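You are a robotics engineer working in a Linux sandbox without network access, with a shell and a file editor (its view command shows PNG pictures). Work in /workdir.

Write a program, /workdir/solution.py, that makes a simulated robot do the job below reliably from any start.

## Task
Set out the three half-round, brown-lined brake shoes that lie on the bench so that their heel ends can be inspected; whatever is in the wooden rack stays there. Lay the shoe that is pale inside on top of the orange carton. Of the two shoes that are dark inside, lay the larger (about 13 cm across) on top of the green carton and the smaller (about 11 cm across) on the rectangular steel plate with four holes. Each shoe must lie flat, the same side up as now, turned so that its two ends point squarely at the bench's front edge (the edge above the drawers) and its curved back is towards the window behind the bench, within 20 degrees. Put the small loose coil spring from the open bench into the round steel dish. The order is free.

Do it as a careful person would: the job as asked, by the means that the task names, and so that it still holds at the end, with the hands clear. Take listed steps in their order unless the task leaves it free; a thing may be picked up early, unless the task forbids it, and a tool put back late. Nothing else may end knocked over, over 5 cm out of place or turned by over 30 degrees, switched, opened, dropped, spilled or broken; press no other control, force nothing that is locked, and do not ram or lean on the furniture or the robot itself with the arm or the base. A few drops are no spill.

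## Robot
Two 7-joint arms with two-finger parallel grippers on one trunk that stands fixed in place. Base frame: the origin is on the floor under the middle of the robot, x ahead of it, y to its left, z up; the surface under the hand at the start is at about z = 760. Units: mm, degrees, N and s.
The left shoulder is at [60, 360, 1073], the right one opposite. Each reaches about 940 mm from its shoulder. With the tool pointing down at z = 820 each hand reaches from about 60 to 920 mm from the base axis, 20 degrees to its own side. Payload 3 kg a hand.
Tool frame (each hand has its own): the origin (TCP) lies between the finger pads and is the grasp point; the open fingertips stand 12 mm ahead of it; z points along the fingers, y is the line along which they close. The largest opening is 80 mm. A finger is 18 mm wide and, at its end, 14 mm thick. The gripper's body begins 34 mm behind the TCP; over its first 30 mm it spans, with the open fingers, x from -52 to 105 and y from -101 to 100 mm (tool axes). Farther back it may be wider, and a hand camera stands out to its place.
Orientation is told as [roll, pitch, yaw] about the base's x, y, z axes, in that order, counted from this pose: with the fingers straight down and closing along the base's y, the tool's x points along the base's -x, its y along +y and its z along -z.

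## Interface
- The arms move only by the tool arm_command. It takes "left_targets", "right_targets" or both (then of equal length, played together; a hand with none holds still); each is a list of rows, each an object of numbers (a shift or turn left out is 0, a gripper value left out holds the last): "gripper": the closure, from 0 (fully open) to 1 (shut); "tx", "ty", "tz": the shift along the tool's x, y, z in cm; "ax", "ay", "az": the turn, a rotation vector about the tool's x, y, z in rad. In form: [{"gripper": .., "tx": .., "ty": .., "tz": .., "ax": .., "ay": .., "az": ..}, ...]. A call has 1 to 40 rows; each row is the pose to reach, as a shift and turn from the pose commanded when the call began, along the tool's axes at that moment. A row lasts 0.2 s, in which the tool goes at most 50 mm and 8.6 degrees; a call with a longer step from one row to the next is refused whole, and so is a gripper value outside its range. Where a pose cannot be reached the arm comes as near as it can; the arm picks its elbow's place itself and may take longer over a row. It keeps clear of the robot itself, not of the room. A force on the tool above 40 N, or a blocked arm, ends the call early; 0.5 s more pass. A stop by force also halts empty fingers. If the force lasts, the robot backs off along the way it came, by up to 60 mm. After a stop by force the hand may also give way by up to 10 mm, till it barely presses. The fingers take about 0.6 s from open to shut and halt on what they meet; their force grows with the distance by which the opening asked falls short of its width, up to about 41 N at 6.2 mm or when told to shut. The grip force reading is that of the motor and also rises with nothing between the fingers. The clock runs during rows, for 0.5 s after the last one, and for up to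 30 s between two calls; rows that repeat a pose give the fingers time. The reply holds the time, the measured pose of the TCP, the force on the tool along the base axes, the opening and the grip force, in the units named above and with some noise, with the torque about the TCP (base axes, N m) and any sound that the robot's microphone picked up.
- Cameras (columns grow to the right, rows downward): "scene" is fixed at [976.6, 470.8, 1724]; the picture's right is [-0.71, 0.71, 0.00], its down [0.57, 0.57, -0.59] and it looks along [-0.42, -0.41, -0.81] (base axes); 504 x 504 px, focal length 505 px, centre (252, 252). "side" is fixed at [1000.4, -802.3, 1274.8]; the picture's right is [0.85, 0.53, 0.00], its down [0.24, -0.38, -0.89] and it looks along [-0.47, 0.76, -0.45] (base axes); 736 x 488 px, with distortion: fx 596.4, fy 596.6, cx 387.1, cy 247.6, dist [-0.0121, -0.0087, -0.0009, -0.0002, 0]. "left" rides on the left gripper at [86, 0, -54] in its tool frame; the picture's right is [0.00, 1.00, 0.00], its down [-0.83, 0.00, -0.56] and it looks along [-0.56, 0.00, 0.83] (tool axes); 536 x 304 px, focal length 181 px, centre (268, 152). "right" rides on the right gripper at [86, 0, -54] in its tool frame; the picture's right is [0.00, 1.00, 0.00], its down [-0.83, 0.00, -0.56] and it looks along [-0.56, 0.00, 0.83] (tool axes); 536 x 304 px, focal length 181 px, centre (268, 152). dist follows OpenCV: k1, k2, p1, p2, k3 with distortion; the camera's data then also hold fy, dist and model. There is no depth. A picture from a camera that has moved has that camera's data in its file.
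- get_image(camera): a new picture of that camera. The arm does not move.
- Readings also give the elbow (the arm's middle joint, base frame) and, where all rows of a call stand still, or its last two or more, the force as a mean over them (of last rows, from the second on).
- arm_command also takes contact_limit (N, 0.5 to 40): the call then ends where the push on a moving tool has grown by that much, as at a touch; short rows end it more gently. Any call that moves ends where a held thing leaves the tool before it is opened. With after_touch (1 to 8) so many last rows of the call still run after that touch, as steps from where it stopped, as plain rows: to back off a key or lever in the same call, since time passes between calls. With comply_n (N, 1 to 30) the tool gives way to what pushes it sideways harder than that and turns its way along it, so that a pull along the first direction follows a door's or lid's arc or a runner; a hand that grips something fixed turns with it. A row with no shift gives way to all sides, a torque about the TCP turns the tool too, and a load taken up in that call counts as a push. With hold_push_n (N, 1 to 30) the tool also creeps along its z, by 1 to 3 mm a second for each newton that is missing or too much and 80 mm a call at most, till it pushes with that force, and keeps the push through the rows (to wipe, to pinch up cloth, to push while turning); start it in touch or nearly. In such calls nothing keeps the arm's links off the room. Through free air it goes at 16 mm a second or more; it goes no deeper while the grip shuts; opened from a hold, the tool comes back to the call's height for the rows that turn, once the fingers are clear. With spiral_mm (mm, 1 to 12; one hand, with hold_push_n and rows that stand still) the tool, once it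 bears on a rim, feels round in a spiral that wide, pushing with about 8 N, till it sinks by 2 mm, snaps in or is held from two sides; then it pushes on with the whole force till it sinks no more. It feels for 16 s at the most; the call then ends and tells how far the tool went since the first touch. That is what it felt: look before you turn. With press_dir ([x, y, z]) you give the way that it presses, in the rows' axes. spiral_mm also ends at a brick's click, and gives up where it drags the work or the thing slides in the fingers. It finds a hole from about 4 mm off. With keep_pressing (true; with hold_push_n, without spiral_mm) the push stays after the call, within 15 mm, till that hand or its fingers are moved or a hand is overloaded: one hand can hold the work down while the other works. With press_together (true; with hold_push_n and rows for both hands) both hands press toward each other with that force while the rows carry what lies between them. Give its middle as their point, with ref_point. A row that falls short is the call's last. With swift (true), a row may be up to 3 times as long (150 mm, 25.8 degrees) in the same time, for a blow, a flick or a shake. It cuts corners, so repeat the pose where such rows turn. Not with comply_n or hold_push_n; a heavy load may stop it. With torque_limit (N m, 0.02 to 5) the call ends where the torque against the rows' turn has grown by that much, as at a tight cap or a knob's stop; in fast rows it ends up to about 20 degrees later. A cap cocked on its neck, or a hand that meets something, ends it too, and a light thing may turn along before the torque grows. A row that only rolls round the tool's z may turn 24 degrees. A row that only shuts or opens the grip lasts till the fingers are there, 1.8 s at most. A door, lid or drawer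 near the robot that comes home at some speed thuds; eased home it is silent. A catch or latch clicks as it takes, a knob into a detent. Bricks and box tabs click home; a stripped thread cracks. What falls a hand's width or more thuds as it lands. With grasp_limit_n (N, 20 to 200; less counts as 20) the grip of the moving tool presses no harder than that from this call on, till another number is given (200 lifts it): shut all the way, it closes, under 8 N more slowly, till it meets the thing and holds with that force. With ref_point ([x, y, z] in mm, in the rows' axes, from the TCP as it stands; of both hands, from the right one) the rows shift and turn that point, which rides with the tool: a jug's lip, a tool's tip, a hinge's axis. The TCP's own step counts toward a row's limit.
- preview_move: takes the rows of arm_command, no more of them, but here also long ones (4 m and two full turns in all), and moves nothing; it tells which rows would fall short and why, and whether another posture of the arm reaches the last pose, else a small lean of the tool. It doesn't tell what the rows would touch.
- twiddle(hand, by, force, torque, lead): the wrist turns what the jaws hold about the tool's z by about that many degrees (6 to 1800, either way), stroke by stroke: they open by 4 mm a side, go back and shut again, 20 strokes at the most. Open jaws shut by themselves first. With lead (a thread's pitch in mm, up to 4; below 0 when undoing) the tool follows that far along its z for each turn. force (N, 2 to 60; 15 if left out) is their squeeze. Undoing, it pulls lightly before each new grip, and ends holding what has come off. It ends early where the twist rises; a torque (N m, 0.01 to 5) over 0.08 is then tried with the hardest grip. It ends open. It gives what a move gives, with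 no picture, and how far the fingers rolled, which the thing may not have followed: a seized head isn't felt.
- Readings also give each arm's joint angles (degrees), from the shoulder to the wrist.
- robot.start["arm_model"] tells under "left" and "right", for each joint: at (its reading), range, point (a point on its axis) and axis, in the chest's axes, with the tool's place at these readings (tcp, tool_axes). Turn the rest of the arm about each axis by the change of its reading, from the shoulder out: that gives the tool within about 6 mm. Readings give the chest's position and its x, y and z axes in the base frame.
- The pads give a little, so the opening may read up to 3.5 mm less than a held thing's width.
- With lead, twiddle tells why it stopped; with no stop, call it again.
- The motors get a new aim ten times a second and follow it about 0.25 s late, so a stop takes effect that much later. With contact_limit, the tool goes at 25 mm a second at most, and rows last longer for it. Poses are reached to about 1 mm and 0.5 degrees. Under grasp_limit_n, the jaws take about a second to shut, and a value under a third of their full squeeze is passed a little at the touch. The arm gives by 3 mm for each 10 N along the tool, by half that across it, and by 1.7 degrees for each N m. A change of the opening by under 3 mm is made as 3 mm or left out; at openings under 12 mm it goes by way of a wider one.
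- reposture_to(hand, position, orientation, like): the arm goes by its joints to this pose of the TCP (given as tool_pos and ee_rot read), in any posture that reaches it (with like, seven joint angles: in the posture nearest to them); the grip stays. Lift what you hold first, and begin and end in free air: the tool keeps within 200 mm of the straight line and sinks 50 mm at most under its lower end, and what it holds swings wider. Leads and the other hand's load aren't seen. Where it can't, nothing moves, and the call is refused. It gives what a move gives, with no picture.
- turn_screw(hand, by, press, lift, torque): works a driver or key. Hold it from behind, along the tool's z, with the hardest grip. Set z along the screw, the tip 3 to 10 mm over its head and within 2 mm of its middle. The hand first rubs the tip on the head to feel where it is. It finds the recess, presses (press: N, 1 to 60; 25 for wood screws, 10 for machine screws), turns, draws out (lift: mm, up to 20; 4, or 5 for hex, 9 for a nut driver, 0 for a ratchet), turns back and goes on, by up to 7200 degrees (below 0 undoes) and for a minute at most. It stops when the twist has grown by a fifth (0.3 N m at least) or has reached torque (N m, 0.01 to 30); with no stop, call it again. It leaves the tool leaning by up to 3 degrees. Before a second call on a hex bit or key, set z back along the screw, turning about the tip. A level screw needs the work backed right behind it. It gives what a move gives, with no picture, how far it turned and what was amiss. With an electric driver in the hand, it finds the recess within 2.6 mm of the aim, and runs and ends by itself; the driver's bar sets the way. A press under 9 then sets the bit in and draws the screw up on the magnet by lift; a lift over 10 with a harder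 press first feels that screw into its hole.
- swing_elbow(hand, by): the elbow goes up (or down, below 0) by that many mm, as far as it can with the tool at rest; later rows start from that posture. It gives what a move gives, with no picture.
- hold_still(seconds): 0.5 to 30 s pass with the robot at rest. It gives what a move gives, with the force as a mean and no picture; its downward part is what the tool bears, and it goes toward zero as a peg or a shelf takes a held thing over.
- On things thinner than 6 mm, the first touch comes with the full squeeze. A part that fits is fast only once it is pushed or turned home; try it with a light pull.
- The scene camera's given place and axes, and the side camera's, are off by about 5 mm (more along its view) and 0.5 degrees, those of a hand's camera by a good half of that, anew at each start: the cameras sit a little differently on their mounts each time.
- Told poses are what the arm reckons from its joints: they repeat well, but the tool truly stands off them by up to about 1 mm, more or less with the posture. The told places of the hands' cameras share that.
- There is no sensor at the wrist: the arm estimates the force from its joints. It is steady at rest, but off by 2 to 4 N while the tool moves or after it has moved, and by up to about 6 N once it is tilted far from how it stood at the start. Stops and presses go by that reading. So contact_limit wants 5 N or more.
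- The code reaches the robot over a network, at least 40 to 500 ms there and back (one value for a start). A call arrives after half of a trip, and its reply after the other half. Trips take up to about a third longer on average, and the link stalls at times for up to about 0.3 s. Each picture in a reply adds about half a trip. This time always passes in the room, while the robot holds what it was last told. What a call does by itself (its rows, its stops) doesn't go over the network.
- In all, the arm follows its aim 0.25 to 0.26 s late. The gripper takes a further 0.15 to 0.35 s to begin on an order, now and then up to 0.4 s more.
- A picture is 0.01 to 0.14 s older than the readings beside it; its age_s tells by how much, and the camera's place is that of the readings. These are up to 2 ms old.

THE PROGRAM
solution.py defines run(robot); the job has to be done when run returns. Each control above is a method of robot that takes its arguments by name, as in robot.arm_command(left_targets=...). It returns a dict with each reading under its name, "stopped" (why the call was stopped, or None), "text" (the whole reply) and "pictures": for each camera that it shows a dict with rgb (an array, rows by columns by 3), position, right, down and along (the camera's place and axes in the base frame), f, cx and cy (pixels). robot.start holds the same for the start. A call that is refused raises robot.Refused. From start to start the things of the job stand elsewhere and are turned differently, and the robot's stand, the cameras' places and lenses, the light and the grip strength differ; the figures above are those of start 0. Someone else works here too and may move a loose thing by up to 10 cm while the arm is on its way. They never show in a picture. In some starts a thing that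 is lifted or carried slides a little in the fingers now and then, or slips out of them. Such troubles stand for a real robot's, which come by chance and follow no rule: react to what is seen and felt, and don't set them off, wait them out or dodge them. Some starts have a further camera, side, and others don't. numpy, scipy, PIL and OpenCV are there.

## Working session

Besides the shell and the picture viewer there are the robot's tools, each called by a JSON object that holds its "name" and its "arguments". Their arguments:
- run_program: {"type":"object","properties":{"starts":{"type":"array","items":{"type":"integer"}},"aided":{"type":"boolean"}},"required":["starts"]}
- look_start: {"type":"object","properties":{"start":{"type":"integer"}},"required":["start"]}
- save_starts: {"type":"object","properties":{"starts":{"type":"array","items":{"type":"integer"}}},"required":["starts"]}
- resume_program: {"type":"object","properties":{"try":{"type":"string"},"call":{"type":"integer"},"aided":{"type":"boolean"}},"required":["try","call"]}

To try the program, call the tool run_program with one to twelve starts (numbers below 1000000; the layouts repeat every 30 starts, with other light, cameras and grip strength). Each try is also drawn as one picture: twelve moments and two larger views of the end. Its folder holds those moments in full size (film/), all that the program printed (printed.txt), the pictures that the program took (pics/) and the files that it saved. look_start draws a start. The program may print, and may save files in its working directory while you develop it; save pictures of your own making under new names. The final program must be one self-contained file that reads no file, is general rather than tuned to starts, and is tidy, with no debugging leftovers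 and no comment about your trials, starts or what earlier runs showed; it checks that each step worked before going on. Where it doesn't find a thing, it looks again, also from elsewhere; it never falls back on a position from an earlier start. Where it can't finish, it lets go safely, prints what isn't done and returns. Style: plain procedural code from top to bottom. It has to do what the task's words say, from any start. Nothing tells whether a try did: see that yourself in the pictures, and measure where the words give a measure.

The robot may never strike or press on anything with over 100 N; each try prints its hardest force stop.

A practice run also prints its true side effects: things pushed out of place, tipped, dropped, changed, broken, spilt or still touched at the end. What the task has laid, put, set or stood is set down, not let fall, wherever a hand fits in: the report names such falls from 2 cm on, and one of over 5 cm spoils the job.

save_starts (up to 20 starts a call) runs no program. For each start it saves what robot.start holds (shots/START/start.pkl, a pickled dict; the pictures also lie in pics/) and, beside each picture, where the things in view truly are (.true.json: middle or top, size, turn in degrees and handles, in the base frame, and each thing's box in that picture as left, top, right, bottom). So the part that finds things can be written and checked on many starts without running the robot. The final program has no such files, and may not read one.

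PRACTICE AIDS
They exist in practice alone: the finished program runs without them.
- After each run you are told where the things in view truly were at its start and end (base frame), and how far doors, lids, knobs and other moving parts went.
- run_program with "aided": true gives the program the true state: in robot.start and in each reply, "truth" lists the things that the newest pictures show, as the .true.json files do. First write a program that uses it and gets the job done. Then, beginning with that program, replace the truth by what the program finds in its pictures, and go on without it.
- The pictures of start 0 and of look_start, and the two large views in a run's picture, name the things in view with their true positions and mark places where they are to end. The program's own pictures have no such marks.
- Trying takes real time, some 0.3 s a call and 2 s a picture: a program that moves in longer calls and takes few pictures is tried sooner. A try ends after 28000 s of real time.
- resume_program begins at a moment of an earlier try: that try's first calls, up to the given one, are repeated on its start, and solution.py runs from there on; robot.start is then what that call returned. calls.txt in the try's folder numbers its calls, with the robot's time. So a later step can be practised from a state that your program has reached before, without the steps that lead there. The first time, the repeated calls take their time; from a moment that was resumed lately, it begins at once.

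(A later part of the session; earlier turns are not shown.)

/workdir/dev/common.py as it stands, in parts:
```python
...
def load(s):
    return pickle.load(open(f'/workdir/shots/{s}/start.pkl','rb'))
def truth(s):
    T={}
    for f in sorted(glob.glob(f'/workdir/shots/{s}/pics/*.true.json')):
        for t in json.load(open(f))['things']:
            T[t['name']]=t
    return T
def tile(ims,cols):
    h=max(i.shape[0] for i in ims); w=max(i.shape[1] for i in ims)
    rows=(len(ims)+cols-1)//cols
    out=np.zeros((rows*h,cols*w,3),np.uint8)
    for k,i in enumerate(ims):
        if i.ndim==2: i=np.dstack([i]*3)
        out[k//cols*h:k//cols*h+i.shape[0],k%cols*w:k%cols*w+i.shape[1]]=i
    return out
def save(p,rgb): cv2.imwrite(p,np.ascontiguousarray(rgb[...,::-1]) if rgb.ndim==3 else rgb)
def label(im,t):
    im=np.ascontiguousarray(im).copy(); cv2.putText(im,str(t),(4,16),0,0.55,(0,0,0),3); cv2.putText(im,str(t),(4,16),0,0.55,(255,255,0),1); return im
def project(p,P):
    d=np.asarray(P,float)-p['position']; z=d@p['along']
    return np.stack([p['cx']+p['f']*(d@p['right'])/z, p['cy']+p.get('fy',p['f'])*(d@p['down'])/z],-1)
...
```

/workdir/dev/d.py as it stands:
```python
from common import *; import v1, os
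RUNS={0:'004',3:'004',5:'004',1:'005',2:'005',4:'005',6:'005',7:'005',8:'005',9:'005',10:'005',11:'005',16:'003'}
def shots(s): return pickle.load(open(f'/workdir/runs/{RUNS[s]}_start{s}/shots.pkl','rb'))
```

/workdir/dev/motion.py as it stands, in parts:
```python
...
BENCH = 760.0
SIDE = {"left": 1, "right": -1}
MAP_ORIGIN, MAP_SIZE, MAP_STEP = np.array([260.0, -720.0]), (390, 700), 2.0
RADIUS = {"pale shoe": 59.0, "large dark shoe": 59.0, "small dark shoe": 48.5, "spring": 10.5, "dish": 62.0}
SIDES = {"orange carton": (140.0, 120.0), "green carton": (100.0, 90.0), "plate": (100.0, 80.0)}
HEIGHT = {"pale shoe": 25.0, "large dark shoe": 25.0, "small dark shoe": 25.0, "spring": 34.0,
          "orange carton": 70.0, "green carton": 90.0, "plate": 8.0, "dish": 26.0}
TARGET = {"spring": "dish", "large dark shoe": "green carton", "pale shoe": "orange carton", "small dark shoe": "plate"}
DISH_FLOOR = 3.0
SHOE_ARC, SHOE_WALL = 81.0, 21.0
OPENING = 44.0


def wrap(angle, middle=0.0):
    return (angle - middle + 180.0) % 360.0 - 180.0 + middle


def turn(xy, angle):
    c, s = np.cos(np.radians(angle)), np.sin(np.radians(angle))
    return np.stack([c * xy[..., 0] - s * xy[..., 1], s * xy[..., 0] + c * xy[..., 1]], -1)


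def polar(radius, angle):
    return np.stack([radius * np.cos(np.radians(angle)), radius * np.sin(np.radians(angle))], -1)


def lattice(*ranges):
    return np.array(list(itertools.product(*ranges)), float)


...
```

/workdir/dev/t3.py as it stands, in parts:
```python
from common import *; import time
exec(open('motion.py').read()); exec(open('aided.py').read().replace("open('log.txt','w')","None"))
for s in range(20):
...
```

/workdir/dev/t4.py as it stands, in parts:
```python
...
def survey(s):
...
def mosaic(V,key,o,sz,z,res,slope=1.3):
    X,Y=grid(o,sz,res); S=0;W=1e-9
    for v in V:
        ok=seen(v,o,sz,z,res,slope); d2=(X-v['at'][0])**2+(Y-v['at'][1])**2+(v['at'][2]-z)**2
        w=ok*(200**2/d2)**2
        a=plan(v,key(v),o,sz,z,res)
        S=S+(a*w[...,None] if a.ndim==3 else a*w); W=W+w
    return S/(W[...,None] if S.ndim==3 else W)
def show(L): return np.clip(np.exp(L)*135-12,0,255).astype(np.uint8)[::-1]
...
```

View /workdir/dev/a.png

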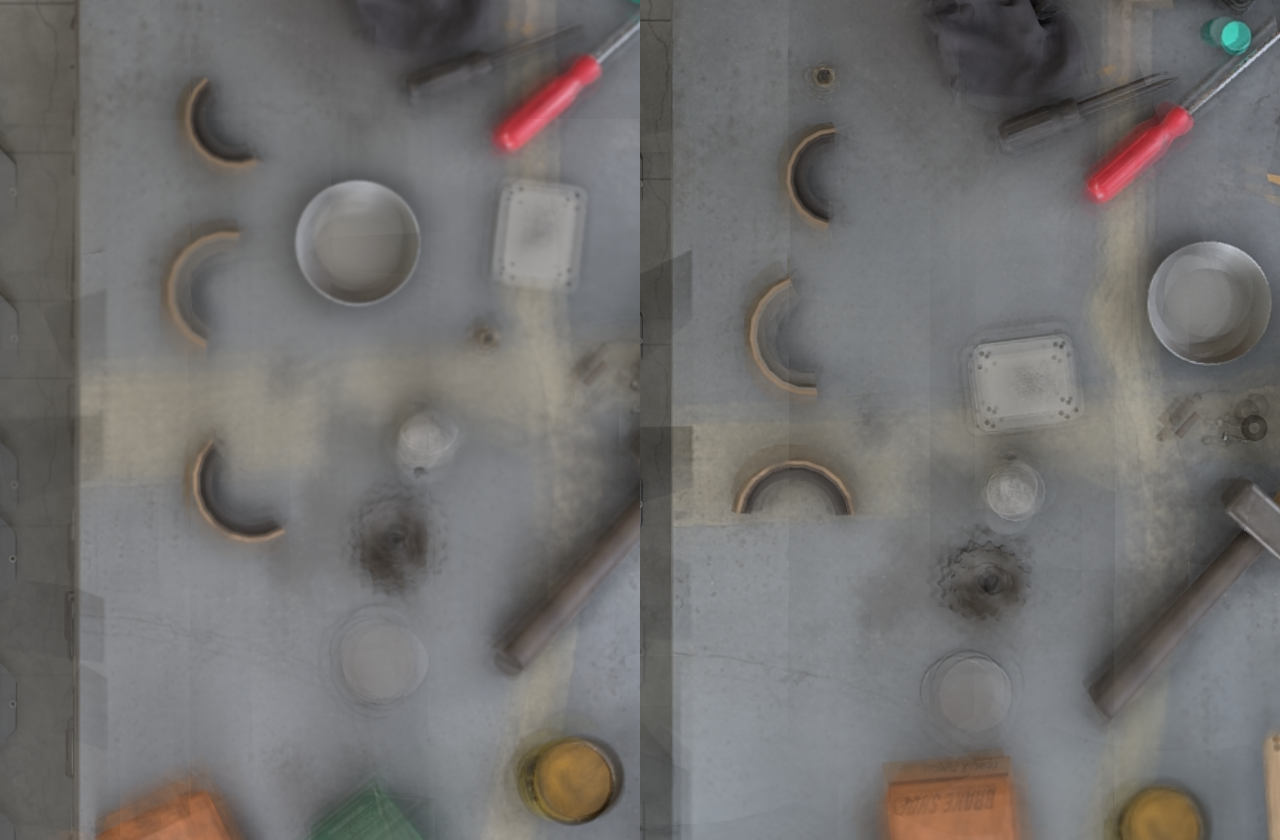

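```bash
cd /workdir/dev; cat > t5.py <<'E'
from t4 import *
ims=[]
def crop(e,c,half=30,out=150):
    p=e['pic']; q=project(p,c); d=(np.array(c)-p['position'])@p['along']; h=half*p['f']/d
    M=np.array([[2*h/out,0,q[0]-h],[0,2*h/out,q[1]-h]]); return cv2.warpAffine(p['rgb'],M,(out,out),flags=cv2.INTER_CUBIC|cv2.WARP_INVERSE_MAP)
for s in (0,1,2,6,7,9):
    S=shots(s); row=[]
    sv=[(e,t) for e in S if e['tag']=='survey' for t in e['truth'] if t['name']=='clutch spring']
    sv.sort(key=lambda a:np.linalg.norm(np.array(a[1]['centre'])-a[0]['pic']['position']))
    row=[label(crop(e,t['centre']),f'{s} sv') for e,t in sv[:2]]
    for tag in ('look','hover','down','lift','check','lost'):
        c=[(e,t) for e in S if e['tag']==tag and e['kind']=='spring' for t in e['truth'] if t['name']=='clutch spring']
        row.append(label(crop(c[-1][0],c[-1][1]['centre']),tag) if c else np.zeros((150,150,3),np.uint8))
    ims+=row
save('a.png',tile(ims,8))
V,T,m=survey(6)
for n,t in T.items(): print(n,{k:v for k,v in t.items() if k not in('name','box')})
E
python3 t5.py | cut -c1-170
```

```text
large aluminium brake shoe {'centre': [458.0, 177.0, 772.0], 'size': [119.0, 55.0, 25.0], 'yaw': 103.0, 'tilt': 0, 'foot_top_z': [760.0, 785.0]}
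brake shoes carton {'centre': [634.0, -334.0, 795.0], 'size': [140.0, 120.0, 70.0], 'yaw': 95.0, 'tilt': 0, 'foot_top_z': [760.0, 830.0]}
oily iron brake shoe {'centre': [475.0, 31.0, 772.0], 'size': [119.0, 55.0, 25.0], 'yaw': -1.0, 'tilt': 0, 'foot_top_z': [760.0, 785.0]}
piston kit carton {'centre': [572.0, -529.0, 805.0], 'size': [100.0, 90.0, 90.0], 'yaw': -56.0, 'tilt': 0, 'foot_top_z': [760.0, 850.0]}
small iron brake shoe {'centre': [490.0, 343.0, 772.0], 'size': [100.0, 46.0, 25.0], 'yaw': 85.0, 'tilt': 0, 'foot_top_z': [760.0, 785.0]}
sump plate {'centre': [705.0, 134.0, 764.0], 'size': [100.0, 80.0, 8.0], 'yaw': -173.0, 'tilt': 0, 'foot_top_z': [760.0, 768.0]}
clutch spring {'centre': [504.0, 443.0, 777.0], 'size': [21.0, 21.0, 34.0], 'yaw': 124.0, 'tilt': 0, 'foot_top_z': [760.0, 794.0]}
steel parts dish {'centre': [889.0, 216.0, 773.0], 'size': [124.0, 121.0, 26.0], 'yaw': -3.0, 'tilt': 0, 'foot_top_z': [760.0, 786.0]}
dark oily rag {'centre': [686.0, 497.0, 770.0], 'corners': [[771.0, 444.0, 760.0], [714.0, 564.0, 764.0], [608.0, 510.0, 771.0], [648.0, 426.0, 769.0]], 'top_z': 790.0, '
degreaser spray bottle trigger {'centre': [862.0, -585.0, 985.0], 'handles': [[865.0, -591.0, 980.0]], 'moves': 'turns', 'axis': [0.94, 0.34, 0.0], 'pivot': [861.0, -581.
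alternator {'centre': [358.0, 870.0, 812.0], 'size': [132.0, 209.0, 104.0], 'yaw': -68.0, 'tilt': 0, 'foot_top_z': [760.0, 864.0]}
short black screwdriver {'centre': [769.0, 414.0, 771.0], 'size': [190.0, 24.0, 24.0], 'yaw': 21.0, 'tilt': 23, 'foot_top_z': [755.0, 787.0]}
thrust plate {'centre': [650.0, -190.0, 763.0], 'size': [80.0, 78.0, 6.0], 'yaw': -90.0, 'tilt': 0, 'foot_top_z': [760.0, 766.0]}
drive sprocket {'centre': [670.0, -70.0, 764.0], 'size': [78.0, 78.0, 8.0], 'yaw': -90.0, 'tilt': 0, 'foot_top_z': [760.0, 768.0]}
piston {'centre': [690.0, 30.0, 782.0], 'size': [53.0, 53.0, 45.0], 'yaw': -90.0, 'tilt': 0, 'foot_top_z': [760.0, 805.0]}
club hammer {'centre': [877.0, -86.0, 778.0], 'size': [283.0, 100.0, 40.0], 'yaw': -132.0, 'tilt': 1, 'foot_top_z': [755.0, 801.0]}
grease tin {'centre': [840.0, -310.0, 780.0], 'size': [80.0, 80.0, 40.0], 'yaw': -90.0, 'tilt': 0, 'foot_top_z': [760.0, 800.0]}
degreaser spray bottle {'centre': [850.0, -550.0, 895.0], 'size': [111.0, 58.0, 270.0], 'yaw': 110.0, 'tilt': 0, 'foot_top_z': [760.0, 1030.0]}
wire brush {'centre': [960.0, -350.0, 780.0], 'size': [266.0, 30.0, 40.0], 'yaw': -87.0, 'tilt': 0, 'foot_top_z': [760.0, 800.0], 'handles': [[956.0, -274.0, 793.0]]}
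paint brush {'centre': [1035.0, -300.0, 768.0], 'size': [220.0, 51.0, 17.0], 'yaw': -85.0, 'tilt': 0, 'foot_top_z': [760.0, 777.0], 'handles': [[1029.0, -236.0, 768.0]]}
gasket crumb {'centre': [795.0, 448.0, 760.0], 'size': [14.0, 15.0, 1.0], 'yaw': -90.0, 'tilt': 0, 'foot_top_z': [760.0, 761.0]}
crumpled oily paper {'centre': [732.0, 689.0, 769.0], 'corners': [[752.0, 666.0, 762.0], [761.0, 705.0, 769.0], [709.0, 711.0, 783.0], [710.0, 670.0, 769.0]], 'top_z': 78
carton flap {'centre': [828.0, 562.0, 784.0], 'handles': [[806.0, 562.0, 784.0]], 'moves': 'turns', 'axis': [0.0, 1.0, 0.0], 'pivot': [851.0, 562.0, 784.0], 'now': -0.0, 
dowel sleeve {'centre': [868.0, 93.0, 764.0], 'size': [10.0, 10.0, 32.0], 'yaw': -42.0, 'tilt': 90, 'foot_top_z': [758.0, 771.0]}
flange bolt {'centre': [919.0, 78.0, 764.0], 'size': [10.0, 9.0, 27.0], 'yaw': 82.0, 'tilt': 93, 'foot_top_z': [756.0, 771.0]}
large washer {'centre': [941.0, 90.0, 761.0], 'size': [29.0, 29.0, 2.0], 'yaw': -90.0, 'tilt': 0, 'foot_top_z': [760.0, 762.0]}
long red screwdriver {'centre': [915.0, 452.0, 770.0], 'size': [380.0, 28.0, 28.0], 'yaw': 41.0, 'tilt': 23, 'foot_top_z': [745.0, 794.0]}
small screw carton {'centre': [828.0, 562.0, 772.0], 'size': [72.0, 46.0, 24.0], 'yaw': -90.0, 'tilt': 0, 'foot_top_z': [760.0, 783.0]}
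cover screw {'centre': [921.0, 524.0, 828.0], 'size': [6.0, 6.0, 15.0], 'yaw': -133.0, 'tilt': 0, 'foot_top_z': [821.0, 835.0]}
dark stud {'centre': [987.0, 45.0, 765.0], 'size': [11.0, 10.0, 34.0], 'yaw': 4.0, 'tilt': 88, 'foot_top_z': [757.0, 772.0]}
gasket strip {'centre': [987.0, 335.0, 760.0], 'size': [22.0, 69.0, 1.0], 'yaw': -90.0, 'tilt': 0, 'foot_top_z': [760.0, 761.0]}
clutch cover {'centre': [1086.0, 148.0, 795.0], 'size': [219.0, 198.0, 70.0], 'yaw': -90.0, 'tilt': 0, 'foot_top_z': [760.0, 830.0]}
teal bottle cap {'centre': [918.0, 491.0, 766.0], 'size': [31.0, 30.0, 12.0], 'yaw': -90.0, 'tilt': 0, 'foot_top_z': [760.0, 772.0]}
exhaust valve cover {'centre': [917.0, 558.0, 825.0], 'size': [61.0, 66.0, 6.0], 'yaw': -133.0, 'tilt': 0, 'foot_top_z': [822.0, 828.0]}
```

View /workdir/dev/a.png

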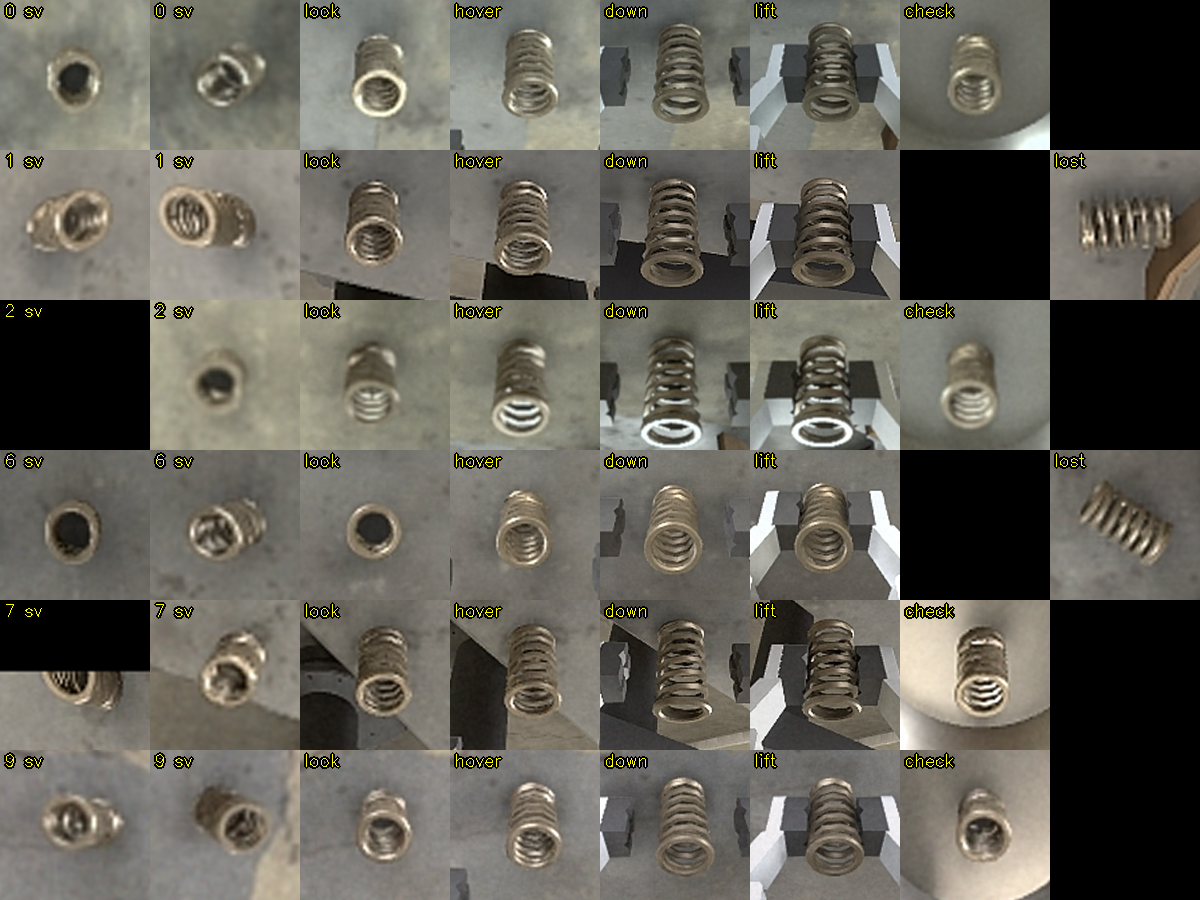

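```bash
cd /workdir/dev; cat > t6.py <<'E'
from t4 import *
ims=[]
S=shots(3)
for kind,tags in (('pale shoe',('look','hover','down','carry','over','check')),('small dark shoe',('shut','carry','check'))):
    for tag in tags:
        e=[e for e in S if e['tag']==tag and e['kind']==kind][-1]; ims.append(label(e['pic']['rgb'],f"{kind} {tag} {e['gap']}"))
save('a.png',tile(ims,3))
for s in range(20):
    T=truth(s)
    if 'degreaser spray bottle' in T and 'piston kit carton' in T:
        print(s,np.array(T['degreaser spray bottle']['centre'][:2])-T['piston kit carton']['centre'][:2],np.array(T['degreaser spray bottle']['centre'][:2])-T['brake shoes carton']['centre'][:2],end=' | ')
E
python3 t6.py
```

```text
(no output)
```

View /workdir/dev/a.png

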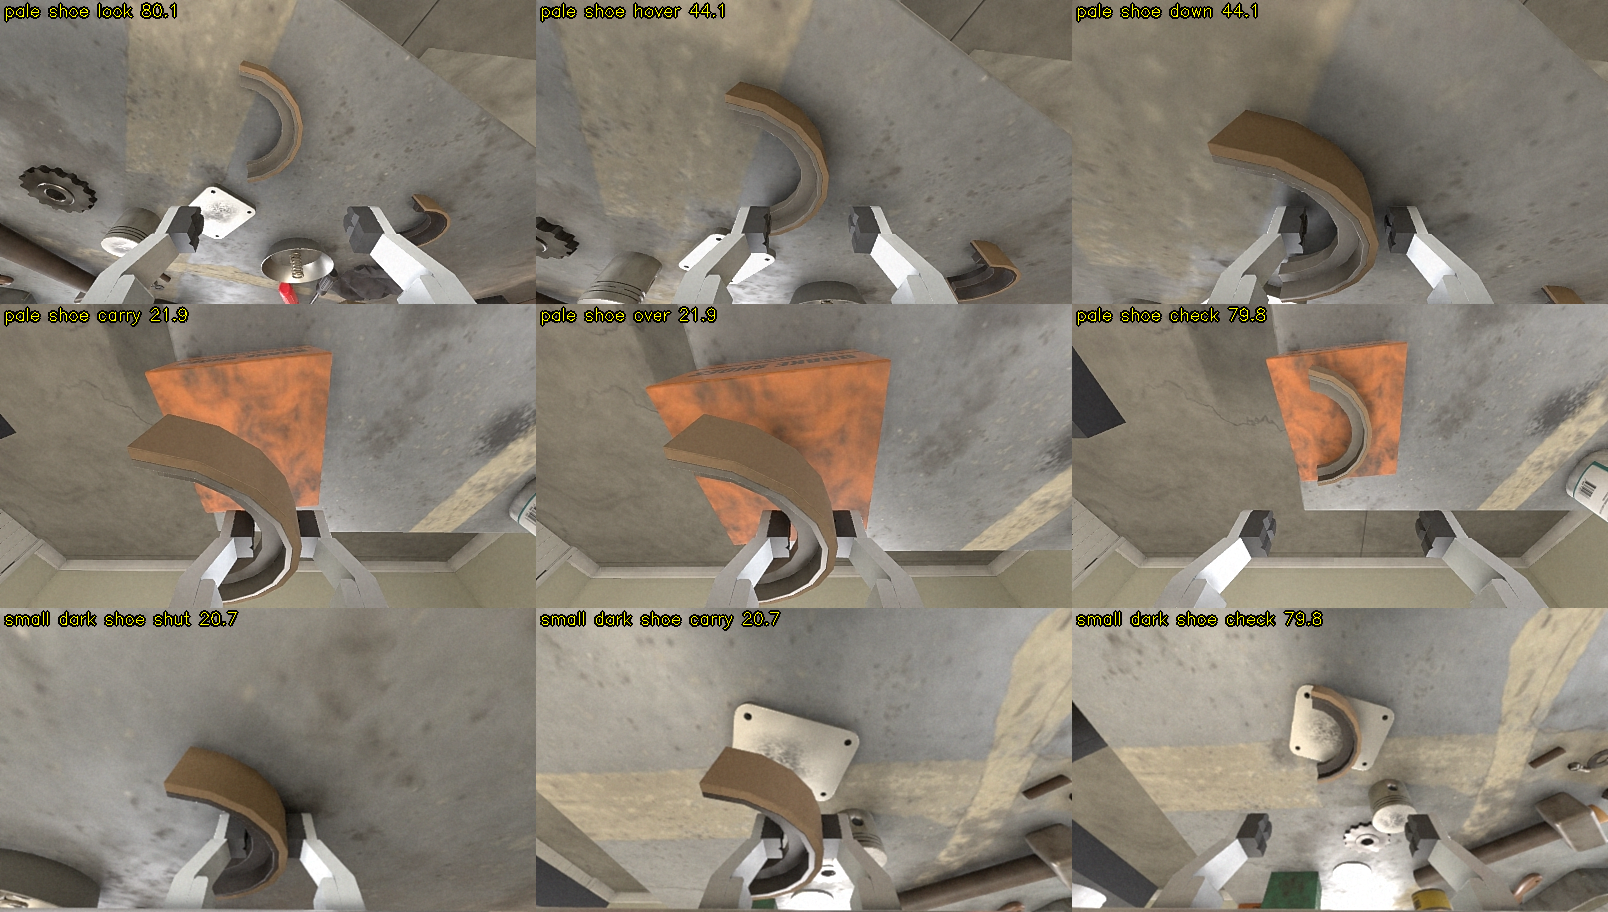

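```bash
cd /workdir/dev; python3 - <<'E'
from t4 import *
for s in range(20):
    T=truth(s)
    try:
        o=np.array(T['thrust plate']['centre'][:2])-[700,-190]; b=o+[900,-550]
        print(s,b-T['piston kit carton']['centre'][:2],b-T['brake shoes carton']['centre'][:2],end=' | ')
    except KeyError as e: print(s,'-',end=' | ')
# plate & carton details
ims=[]
S=shots(3)
e=[e for e in S if e['tag']=='carry' and e['kind']=='small dark shoe'][-1]; t=[t for t in e['truth'] if t['name']=='sump plate'][0]
V,T,m=survey(3)
def top(name,z,half=75):
    t=T[name]; c=np.array(t['centre'][:2]); M=show(mosaic(V,lambda v:v['log'],c-half,(int(half*2/.4)+1,)*2,z,.4))
    R=cv2.getRotationMatrix2D((M.shape[1]/2-.5,M.shape[0]/2-.5),-t['yaw'],1); M=cv2.warpAffine(M,R,M.shape[1::-1])
    for k in range(0,M.shape[0],25): M[:4,k+12:k+13]=255; M[k+12:k+13,:4]=255
    return M
ims=[top('sump plate',768),top('steel parts dish',786),top('piston kit carton',850),top('oily iron brake shoe',785),top('large aluminium brake shoe',785),top('small iron brake shoe',785),top('brake shoes carton',830),top('clutch spring',794)]
save('a.png',tile(ims,4))
E
```

```text
0 [ 248. -137.] [ 422. -331.] | 1 [ 191. -235.] [ 360. -218.] | 2 [ 199. -216.] [ 415. -278.] | 3 [ 318. -311.] [ 423. -118.] | 4 [181. -81.] [ 387. -108.] | 5 [175. -19.] [437. -65.] | 6 [278. -21.] [ 216. -216.] | 7 [ 132. -180.] [ 417. -124.] | 8 [170. -28.] [ 310. -333.] | 9 [ 131. -198.] [ 361. -232.] | 10 [184.  -7.] [ 395. -121.] | 11 [ 350. -112.] [ 400. -338.] | 12 [ 328. -118.] [ 364. -322.] | 13 [ 205. -147.] [ 425. -225.] | 14 [163. -13.] [421. -96.] | 15 [ 170. -148.] [ 376. -153.] | 16 [ 204. -162.] [ 399. -140.] | 17 [187.   6.] [ 334. -197.] | 18 [168. -86.] [ 305. -228.] | 19 [ 133. -202.] [ 404. -137.] | 
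```

View /workdir/dev/a.png

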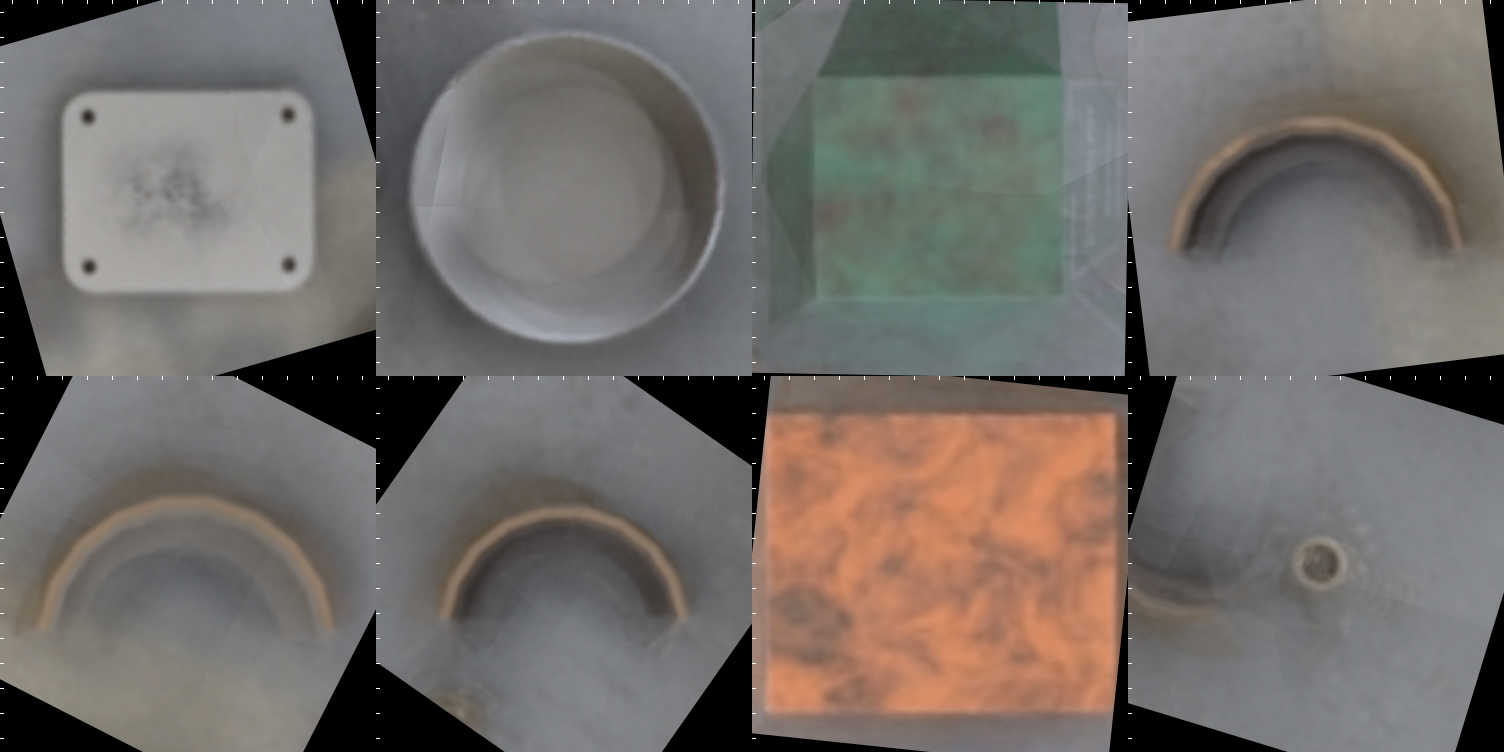

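```bash
cd /workdir/dev; cat > vision.py <<'E'


def blur(image, sigma):
    return cv2.GaussianBlur(image, (0, 0), sigma)


def cells(origin, size, step):
    return np.meshgrid(*[np.float32(origin[k]) + np.float32(step) * np.arange(size[k], dtype=np.float32) for k in (0, 1)])


def mounted(told, mount):
    """A camera's place and axes, given how far it sits off its nominal mount (mm and degrees)."""
    at, axes = told
    return at + axes @ mount[:3], axes @ Rotation.from_rotvec(np.radians(mount[3:])).as_matrix()


def make_view(hand, picture, gap, load=None):
    """A hand camera's picture as logarithms, with a mask of what the fingers and their load leave clear."""
    lens = np.array([[picture["f"], 0, picture["cx"] - 0.5], [0, picture["f"], picture["cy"] - 0.5], [0, 0, 1]])
    told = (np.array(picture["position"], float), np.column_stack([picture["right"], picture["down"], picture["along"]]))
    clear = np.zeros(picture["rgb"].shape[:2], np.uint8)
    clear[2:-16, 2:-2] = 1
    solids = [lattice((-13, 13), side * (gap / 2 + np.array([-4, 17])), (15,)) for side in (1, -1)]
    solids = [np.vstack([tip, lattice((-16, 16), side * (gap / 2 + np.array([2, 36])), (-30,))]) for tip, side in zip(solids, (1, -1))]
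    if load is not None:
        solids.append(np.vstack([load * 1.1 + [0, 0, 4], load * 1.1 - [0, 0, 36]]))
    for solid in solids:
        rays = (solid - CAMERA_AT) @ CAMERA_AXES @ lens.T
        cv2.fillConvexPoly(clear, cv2.convexHull(np.int32(rays[:, :2] / rays[:, 2:])), 0)
    return SimpleNamespace(hand=hand, lens=lens, told=told, at=told[0], axes=told[1], clear=clear,
                           log=np.log(picture["rgb"].astype(np.float32) + 12))


def rectify(view, image, origin, size, step, z, mode=cv2.INTER_LINEAR):
    """The picture as it falls on a patch of the level plane at height z."""
    plane = np.column_stack([[step, 0, 0], [0, step, 0], np.array([*origin, z]) - view.at])
    return cv2.warpPerspective(image, view.lens @ view.axes.T @ plane, size, flags=mode | cv2.WARP_INVERSE_MAP)


def covered(view, origin, size, step, z, slope):
    """Where the view shows that patch, no more obliquely than slope, and the squared distance to there."""
    x, y = cells(origin, size, step)
    aside, above = (x - np.float32(view.at[0])) ** 2 + (y - np.float32(view.at[1])) ** 2, np.float32(view.at[2] - z)
    clear = rectify(view, view.clear, origin, size, step, z, cv2.INTER_NEAREST) > 0
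    return clear & (aside < (slope * above) ** 2) & (above > 0), aside + above ** 2


def slope_of(image, step):
    """The gradient per mm, as complex numbers."""
    soft = blur(image, 0.8 / step ** 0.5)
    return (cv2.Sobel(soft, -1, 1, 0) + 1j * cv2.Sobel(soft, -1, 0, 1)) / (8 * step)


def feature(name, log, step):
    """A map of one feature of a rectified picture. Slopes keep their direction as a phase, edges twice that."""
    redness = log[..., 0] - log[..., 1]
    if name == "shade":
        return log.mean(2)
    if name == "orange":
        return np.clip(redness / 0.2 - 0.6, 0, 1) * (log[..., 1] - log[..., 2] > 0.3 * redness)
    if name == "green":
        return np.clip(-redness / 0.1 - 0.3, 0, 1)
    if name == "edge":
        slope = slope_of(log, step)
        return (slope ** 2).mean(2) / ((abs(slope) ** 2).mean(2) + 0.015 ** 2)
    slope, faint = (slope_of(redness, step), 0.012) if name == "red slope" else (slope_of(log[..., 0], step), 0.04)
    return slope / np.hypot(abs(slope), faint)


def fuse(views, name, origin, size, step, z):
    """The mean of a feature over the views on a level patch, nearer views counting more."""
    total, weights = np.zeros(size[::-1], np.complex64), np.full(size[::-1], 1e-9, np.float32)
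    for view in views:
        shown, distance = covered(view, origin, size, step, z, 1.6)
        if shown.any():
            weight = shown * (4e4 / distance) ** 2
            total += weight * feature(name, rectify(view, view.log, origin, size, step, z), step)
            weights += weight
    return total / weights


def arc(radius, first=0, last=360, centre=0):
    """Points along an arc and their outward normals, as complex numbers."""
    count = int(np.radians(last - first) * radius) + 1
    normals = np.exp(1j * np.radians(first + (np.arange(count) + 0.5) * (last - first) / count))
    return np.array([centre + radius * normals, normals])


def box(length, width, corner):
    """Points along the sides of a rectangle, short of its corners, and their outward normals."""
    sides = []
    for normal, (depth, span) in zip((1, 1j, -1, -1j), [(length, width), (width, length)] * 2):
        along = np.arange(corner - span / 2, span / 2 - corner + 0.1)
        sides.append([normal * (depth / 2 + 1j * along), normal + 0 * along])
    return np.hstack(sides)


def template(kind):
    """What a thing looks like from above: feature, height over its foot, points with normals, weight."""
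    top = HEIGHT[kind]
    if "shoe" in kind:
        outer, inner = RADIUS[kind] - 0.4, RADIUS[kind] - 4.8
        beyond = np.hstack([arc(inner, SHOE_ARC + 2, SHOE_ARC + 20), arc(inner, -SHOE_ARC - 20, -SHOE_ARC - 2)])
        return [("red slope", top, arc(inner, -SHOE_ARC, SHOE_ARC), 0.7), ("red slope", top, beyond, -0.1),
                ("edge", top, arc(outer, -SHOE_ARC, SHOE_ARC), 0.3)]
    if kind == "spring":
        return [("slope", top, arc(7.2), 0.35), ("slope", top, arc(10.8), -0.35), ("edge", top, arc(7.2), 0.15), ("edge", top, arc(10.8), 0.15)]
    if kind == "dish":
        return [("edge", top, arc(RADIUS[kind]), 0.7), ("edge", DISH_FLOOR, arc(46), 0.3)]
    length, width = SIDES[kind]
    if kind == "plate":
        holes = np.hstack([arc(3, centre=x + 1j * y) for x, y in lattice((-40, 40), (-30, 30))])
        return [("edge", top, box(length, width, 10), 0.6), ("slope", top, holes, 0.4)]
    face = np.hstack([box(length - inset, width - inset, 0) for inset in (8, 24, 40)])
    return [("edge", top, box(length, width, 0), 0.5), (kind.split()[0], top, face, 0.5)]


def match(views, kind, foot, low, high, step, yaws):
    """Scores for a thing standing at height foot anywhere between two corners: the best, and its yaw, for each cell."""
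    parts = template(kind)
    half = int(max(abs(points).max() for _, _, (points, _), _ in parts) / step) + 2
    origin, size = np.array(low) - half * step, tuple(int(n) + 1 + 2 * half for n in np.subtract(high, low) / step)
    maps = {(name, height): fuse(views, name, origin, size, step, foot + height) for name, height in {part[:2] for part in parts}}
    best, best_yaw = np.full(size[::-1], -1.0), np.zeros(size[::-1])
    for yaw in yaws:
        spin = np.exp(1j * np.radians(yaw))
        kernels = {key: np.zeros((2 * half + 1,) * 2, np.complex64) for key in maps}
        for name, height, (points, normals), weight in parts:
            at, order = np.round(points * spin / step), 2 if name == "edge" else 1 if "slope" in name else 0
            np.add.at(kernels[name, height], (half + at.imag.astype(int), half + at.real.astype(int)), weight / len(at) * (normals * spin) ** order)
        score = sum(cv2.filter2D(part(maps[key]), -1, part(kernels[key])) for key in maps for part in (np.real, np.imag))
        best_yaw[score > best] = yaw
        best = np.maximum(best, score)
    return best[half:-half, half:-half], best_yaw[half:-half, half:-half]


def all_yaws(kind):
    return np.arange(0, 360, 8) if "shoe" in kind else np.arange(0, 180, 5) if kind in SIDES else [0]


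def refine(views, kind, place, reach=4.0, swing=8.0):
    """The best fit near a place: score and place."""
    yaws = place[3] + (np.arange(-swing, swing + 1, 1.5) if len(all_yaws(kind)) > 1 else np.zeros(1))
    score, yaw = match(views, kind, place[2], place[:2] - reach, place[:2] + reach, 0.8, yaws)
    row, column = np.unravel_index(score.argmax(), score.shape)
    return score[row, column], np.array([*(place[:2] - reach + 0.8 * np.array([column, row])), place[2], wrap(yaw[row, column])])


def candidates(views, kind, foot, low, high, count):
    """The best few fits between two corners, best first: score and place."""
    step = 1.0 if kind == "spring" else 1.6
    score, yaw = match(views, kind, foot, low, high, step, all_yaws(kind))
    found = []
    for _ in range(count):
        row, column = np.unravel_index(score.argmax(), score.shape)
        found.append(refine(views, kind, np.array([*(low + step * np.array([column, row])), foot, yaw[row, column]])))
        cv2.circle(score, (column, row), int(16 / step), -1, -1)
    return sorted(found, key=lambda fit: -fit[0])


def paleness(views, kind, place):
    """How bright the inside of a shoe is against its lining, as a logarithm."""
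    shades = []
    for inset, height in ((2.5, HEIGHT[kind]), (6.5, HEIGHT[kind]), (14, 14)):
        shade = fuse(views, "shade", place[:2] - 64, (129, 129), 1.0, place[2] + height).real
        at = np.round(polar(RADIUS[kind] - inset, place[3] + np.arange(-70, 71, 2)) + 64).astype(int)
        shades.append(np.median(shade[at[:, 1], at[:, 0]]))
    return shades[2] - shades[0], shades[1] - shades[0]


def bench_matches(views):
    """Pairs of rays from two views that meet the same speck of the bench."""
    size, step = MAP_SIZE, MAP_STEP
    grain, shown, pairs = [], [], []
    for view in views:
        shade = rectify(view, view.log.mean(2), MAP_ORIGIN, size, step, BENCH)
        fine = blur(shade, 0.8) - blur(shade, 4)
        grain.append(fine / np.sqrt(blur(fine * fine, 6) + 1e-5))
        shown.append(cv2.erode(np.uint8(covered(view, MAP_ORIGIN, size, step, BENCH, 1.1)[0]), np.ones((31, 31))) > 0)
    for i, j in itertools.combinations(range(len(views)), 2):
        spots = []
        for r, c in np.argwhere((shown[i] & shown[j])[20:-20:20, 20:-20:20]) * 20 + 20:
            fit = cv2.matchTemplate(grain[j][r - 18:r + 19, c - 18:c + 19], grain[i][r - 12:r + 13, c - 12:c + 13], cv2.TM_CCOEFF_NORMED)
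            y, x = np.unravel_index(fit.argmax(), fit.shape)
            if fit[y, x] > 0.6 and 0 < y < 12 and 0 < x < 12:
                dx, dy = [(after - before) / (4 * peak - 2 * after - 2 * before + 1e-6) for before, peak, after in (fit[y, x - 1:x + 2], fit[y - 1:y + 2, x])]
                spots.append([(c, r, 0), (c + x - 6 + dx, r + y - 6 + dy, 0)])
        if len(spots) > 2:
            points = np.array(spots) * step + [*MAP_ORIGIN, BENCH]
            pairs.append([(views[k], (points[:, n] - views[k].at) @ views[k].axes) for n, k in enumerate((i, j))])
    return pairs


def calibrate(job, views):
    """Finds each hand camera's mounting error and colour cast from its views of the bench, and corrects them."""
    pairs = bench_matches(views)

    def hit(view, rays, mounts):
        at, axes = mounted(view.told, mounts[:6] if view.hand == "left" else mounts[6:])
        rays = rays @ axes.T
        return at[:2] + rays[:, :2] * (BENCH - at[2]) / rays[:, 2:]

    def misfit(mounts):
        return np.concatenate([(hit(*a, mounts) - hit(*b, mounts)).ravel() for a, b in pairs] + [mounts / np.repeat([3, 0.3, 3, 0.3], 3)])

    mounts = np.zeros(12)
    for scale in (3, 1):
        mounts = least_squares(misfit, mounts, loss="cauchy", f_scale=scale).x
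    job.mount = {"left": mounts[:6], "right": mounts[6:]}
    patch = (np.array([480.0, -350.0]), (80, 180), 4.0, BENCH)
    for hand in SIDE:
        colours = [rectify(view, view.log, *patch)[covered(view, *patch, 1.3)[0]] for view in views if view.hand == hand]
        job.cast[hand] = np.median(np.vstack(colours), 0)
    for view in views:
        correct(job, view)


def correct(job, view):
    view.at, view.axes = mounted(view.told, job.mount[view.hand])
    view.log = view.log - job.cast[view.hand]
    return view
E
python3 - <<'E'
import re
s=open('motion.py').read()
if 'CAMERA_AT' not in s:
    s=s.replace('OPENING = 44.0\n','OPENING = 44.0\nCAMERA_AT = np.array([86.0, 0, -54])\nCAMERA_AXES = np.array([[0, 1, 0], [-0.829, 0, -0.559], [-0.559, 0, 0.829]]).T\n')
    s=s.replace('DISH_FLOOR = 3.0','DISH_FLOOR = 4.0')
    open('motion.py','w').write(s)
E
cat > lib.py <<'E'
import os,sys,time,pickle
sys.path.insert(0,'/workdir/dev')
from common import *
exec(open('/workdir/dev/motion.py').read()+open('/workdir/dev/vision.py').read())
RUNS={0:'004',3:'004',5:'004',1:'005',2:'005',4:'005',6:'005',7:'005',8:'005',9:'005',10:'005',11:'005',16:'003'}
def shots(s): return pickle.load(open(f'/workdir/runs/{RUNS[s]}_start{s}/shots.pkl','rb'))
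NAMES={'large aluminium brake shoe':'pale shoe','oily iron brake shoe':'large dark shoe','small iron brake shoe':'small dark shoe','clutch spring':'spring','brake shoes carton':'orange carton','piston kit carton':'green carton','sump plate':'plate','steel parts dish':'dish'}
def true_place(t):
    k=NAMES[t['name']]; c=np.array(t['centre'][:2]); yaw=t['yaw']
    if 'shoe' in k: yaw+=90; c=c-polar(RADIUS[k]*0.56,yaw)
    return np.array([*c,t['foot_top_z'][0],wrap(yaw)])
def places_of(tr): return {NAMES[t['name']]:true_place(t) for t in tr if t['name'] in NAMES}
def survey_of(s):
    S=shots(s); sv=[e for e in S if e['tag']=='survey']; V=[make_view(e['hand'],e['pic'],80) for e in sv]
    f=f'/tmp/C{s}.pkl'; job=SimpleNamespace(mount={},cast={})
    if os.path.exists(f):
        job.mount,job.cast=pickle.load(open(f,'rb')); [correct(job,v) for v in V]
    else: calibrate(job,V); pickle.dump((job.mount,job.cast),open(f,'wb'))
    T={t['name']:t for e in sv for t in e['truth']}
    return job,V,T,S
def err(k,p,q):
    d=p-q; d[3]=wrap(d[3]) if 'shoe' in k else (wrap(2*d[3])/2 if k in SIDES else 0)
    if 'shoe' in k: d[:2]=turn(d[:2],-q[3])
    return d[[0,1,3]].round(1)
E
cat > t7.py <<'E'
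from lib import *
for s in map(int,sys.argv[1:]):
    job,V,T,S=survey_of(s); P=places_of(T.values()); out=[]; t=time.time()
    for k in ('pale shoe','small dark shoe','spring','dish','plate','orange carton','green carton'):
        c=candidates(V,k,BENCH,np.array([300.,-660]),np.array([1000.,560]),4)
        if k=='pale shoe':
            c[:2]=sorted(c[:2],key=lambda f:-paleness(V,k,f[1])[0])
            out.append(f"pale {c[0][0]:.2f} {err(k,c[0][1],P[k])} {np.round(paleness(V,k,c[0][1]),2)} dark {c[1][0]:.2f} {err(k,c[1][1],P['large dark shoe'])} {np.round(paleness(V,k,c[1][1]),2)} /{c[2][0]:.2f}\n  ")
        else: out.append(f"{k[:5]} {c[0][0]:.2f}/{c[1][0]:.2f} {err(k,c[0][1],P[k])}")
    print(s,round(time.time()-t),*out,flush=True)
E
(OMP_NUM_THREADS=1 python3 t7.py 0 1 2 3 4 5 6 > /tmp/o1 2>&1 & OMP_NUM_THREADS=1 python3 t7.py 7 8 9 10 11 16 > /tmp/o2 2>&1; wait); cat /tmp/o1 /tmp/o2 | sed -E 's/\[ +/[/g; s/ +\]/]/g; s/  +/ /g'
```

```text
0 36 pale 0.81 [1.6 0.5 0.] [-0.18 -0.1] dark 0.69 [1.2 -1.1 1.5] [-0.42 -0.44] /0.39
 small 0.72/0.60 [1.2 -0.5 1.] sprin 0.63/0.26 [0. -2. 0.] dish 0.72/0.30 [0.8 -2. 0.] plate 0.94/0.42 [-0.2 -1.4 0.5] orang 0.85/0.68 [0.4 -0.2 0.5] green 0.78/0.59 [0.8 0.2 1.]
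1 37 pale 0.59 [-128.2 36.7 -163.] [0.4 0.21] dark 0.83 [-110.6 86.1 158.] [-0.1 -0.06] /0.40
 small 0.73/0.57 [0.1 0.2 -1.] sprin 0.76/0.29 [1. -1.8 0.] dish 0.68/0.33 [1.4 -0.4 0.] plate 0.93/0.31 [0.8 -0.6 0.5] orang 0.88/0.62 [0. 0.4 0.] green 0.77/0.57 [-0.2 0.2 -0.5]
2 36 pale 0.78 [2.4 -0.5 -1.5] [-0.19 -0.1] dark 0.56 [1. 0.2 1.5] [-0.59 -0.52] /0.46
 small 0.72/0.59 [-0. -0.6 0.] sprin 0.60/0.32 [0. -1. 0.] dish 0.70/0.32 [-1.8 -0.4 0.] plate 0.92/0.37 [0.2 -0.8 -0.5] orang 0.88/0.69 [0.6 -2. 1.] green 0.74/0.55 [0.6 -1.6 0.]
3 37 pale 0.82 [1.4 0.9 -0.5] [-0.1 -0.05] dark 0.66 [2.3 0.7 1.] [-0.42 -0.4] /0.42
 small 0.71/0.61 [0.7 -0.1 1.] sprin 0.59/0.23 [1. -2. 0.] dish 0.69/0.30 [-0.8 -1.2 0.] plate 0.91/0.39 [-0.2 -1. 0.5] orang 0.88/0.69 [-0.2 0.8 0.] green 0.78/0.58 [-0.4 0.6 0.]
4 34 pale 0.76 [1.1 -0.6 1.5] [-0.12 -0.05] dark 0.61 [1.1 0.8 -0.5] [-0.4 -0.4] /0.45
 small 0.69/0.60 [-0.4 0.1 1.5] sprin 0.59/0.21 [0. -1. 0.] dish 0.70/0.32 [-1.2 0.4 0.] plate 0.91/0.40 [-1.2 -1.2 0.5] orang 0.88/0.66 [0.2 -0.4 -0.5] green 0.78/0.59 [-1. 1. 0.5]
5 35 pale 0.82 [1.4 -0.6 1.5] [-0.09 -0.04] dark 0.63 [0.3 -0.8 -2.5] [-0.39 -0.39] /0.42
 small 0.68/0.60 [1. 0.1 0.] sprin 0.70/0.23 [0. -1. 0.] dish 0.68/0.32 [-0.6 0.2 0.] plate 0.92/0.38 [0. -1. 0.] orang 0.88/0.66 [1.4 -0.6 0.] green 0.76/0.58 [1. 0.6 -1.]
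6 34 pale 0.82 [1.5 0.1 0.] [-0.16 -0.08] dark 0.68 [1.2 -0.8 1.5] [-0.41 -0.46] /0.38
 small 0.72/0.61 [1.9 -0.8 -4.] sprin 0.73/0.25 [0. 0. 0.] dish 0.71/0.31 [-0.2 0. 0.] plate 0.94/0.36 [-0.2 0.4 0.5] orang 0.88/0.67 [-1.2 -0.4 -0.5] green 0.85/0.62 [-1.6 0.2 0.5]
7 36 pale 0.78 [3.3 -0.1 -0.5] [-0.24 -0.03] dark 0.67 [1.1 -1.9 2.5] [-0.55 -0.55] /0.40
 small 0.73/0.54 [1.1 1.4 -2.] sprin 0.67/0.23 [1. -1.8 0.] dish 0.69/0.29 [1. -1.4 0.] plate 0.93/0.34 [0.4 -0.8 0.] orang 0.87/0.66 [0.6 -1.6 0.] green 0.75/0.57 [0.4 -1.6 -0.5]
8 37 pale 0.54 [-171.9 73.3 158.] [0.1 -0.05] dark 0.84 [-192.8 -5.6 -156.5] [-0.07 -0.04] /0.41
 small 0.70/0.59 [1.3 -0.4 2.] sprin 0.75/0.21 [0. -1. 0.] dish 0.73/0.33 [-0.4 0.4 0.] plate 0.91/0.39 [-0.4 -0.4 0.] orang 0.85/0.65 [-0.8 0.2 0.5] green 0.84/0.65 [-0.8 0.4 0.5]
9 37 pale 0.57 [-250.6 -85.9 71.] [0. -0.03] dark 0.84 [165.1 -210.9 -71.] [-0.13 -0.03] /0.41
 small 0.69/0.60 [1.9 -1.3 0.5] sprin 0.64/0.29 [-0.2 0.8 0.] dish 0.65/0.28 [-1.6 1.6 0.] plate 0.94/0.38 [0. 0.4 0.5] orang 0.87/0.66 [1.4 -0.8 -0.5] green 0.79/0.59 [0.2 -0.4 0.]
10 37 pale 0.78 [2. -0.7 -2.] [-0.12 -0.05] dark 0.52 [-3.4 1.9 -3.] [-0.27 -0.3] /0.45
 small 0.68/0.61 [0.1 -1. -2.] sprin 0.67/0.22 [0. 0. 0.] dish 0.72/0.32 [-1.6 1.2 0.] plate 0.91/0.39 [-0.2 1. 0.5] orang 0.87/0.68 [0.6 1. 0.] green 0.78/0.57 [0. 0.6 0.5]
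11 34 pale 0.80 [1.1 1.4 0.] [-0.09 -0.06] dark 0.64 [0.4 -1.1 2.] [-0.38 -0.35] /0.42
 small 0.62/0.59 [-0. 0.5 2.] sprin 0.59/0.23 [1. -1. 0.] dish 0.69/0.32 [1.2 -0.4 0.] plate 0.90/0.39 [0.2 -1.2 -0.5] orang 0.82/0.61 [0.4 0. 0.] green 0.79/0.63 [0. 0.4 0.5]
16 34 pale 0.75 [1.8 -1.2 -2.] [-0.1 -0.06] dark 0.62 [0.1 -0.9 -0.5] [-0.46 -0.52] /0.43
 small 0.67/0.60 [-0.6 -1.1 -0.5] sprin 0.39/0.25 [1. 0.8 0.] dish 0.71/0.34 [-0.2 2.4 0.] plate 0.87/0.34 [0.8 1.2 -1.] orang 0.90/0.69 [-0.2 0. 0.] green 0.78/0.58 [-0.8 0.4 -1.]
```

```bash
cd /workdir/dev; cat > t8.py <<'E'
from lib import *
ims=[]
for s in (1,8,9):
    job,V,T,S=survey_of(s); P=places_of(T.values())
    for k in ('pale shoe','large dark shoe'):
        p=P[k]; c=p[:2]+polar(30,p[3]); W=[v for v in V if covered(v,c-50,(3,3),50.,785,1.6)[0].sum()>=8]
        W.sort(key=lambda v:np.linalg.norm(v.at[:2]-c))
        for v in W[:9]:
            L=rectify(v,v.log,c-70,(141,141),1.,785); ims.append(label(np.clip(np.exp(L)*135-12,0,255).astype(np.uint8),f'{s}{v.hand[0]}'))
        ims+=[np.zeros((141,141,3),np.uint8)]*(9-len(W[:9]))
save('a.png',tile(ims,9))
E
python3 t8.py
```

```text
(no output)
```

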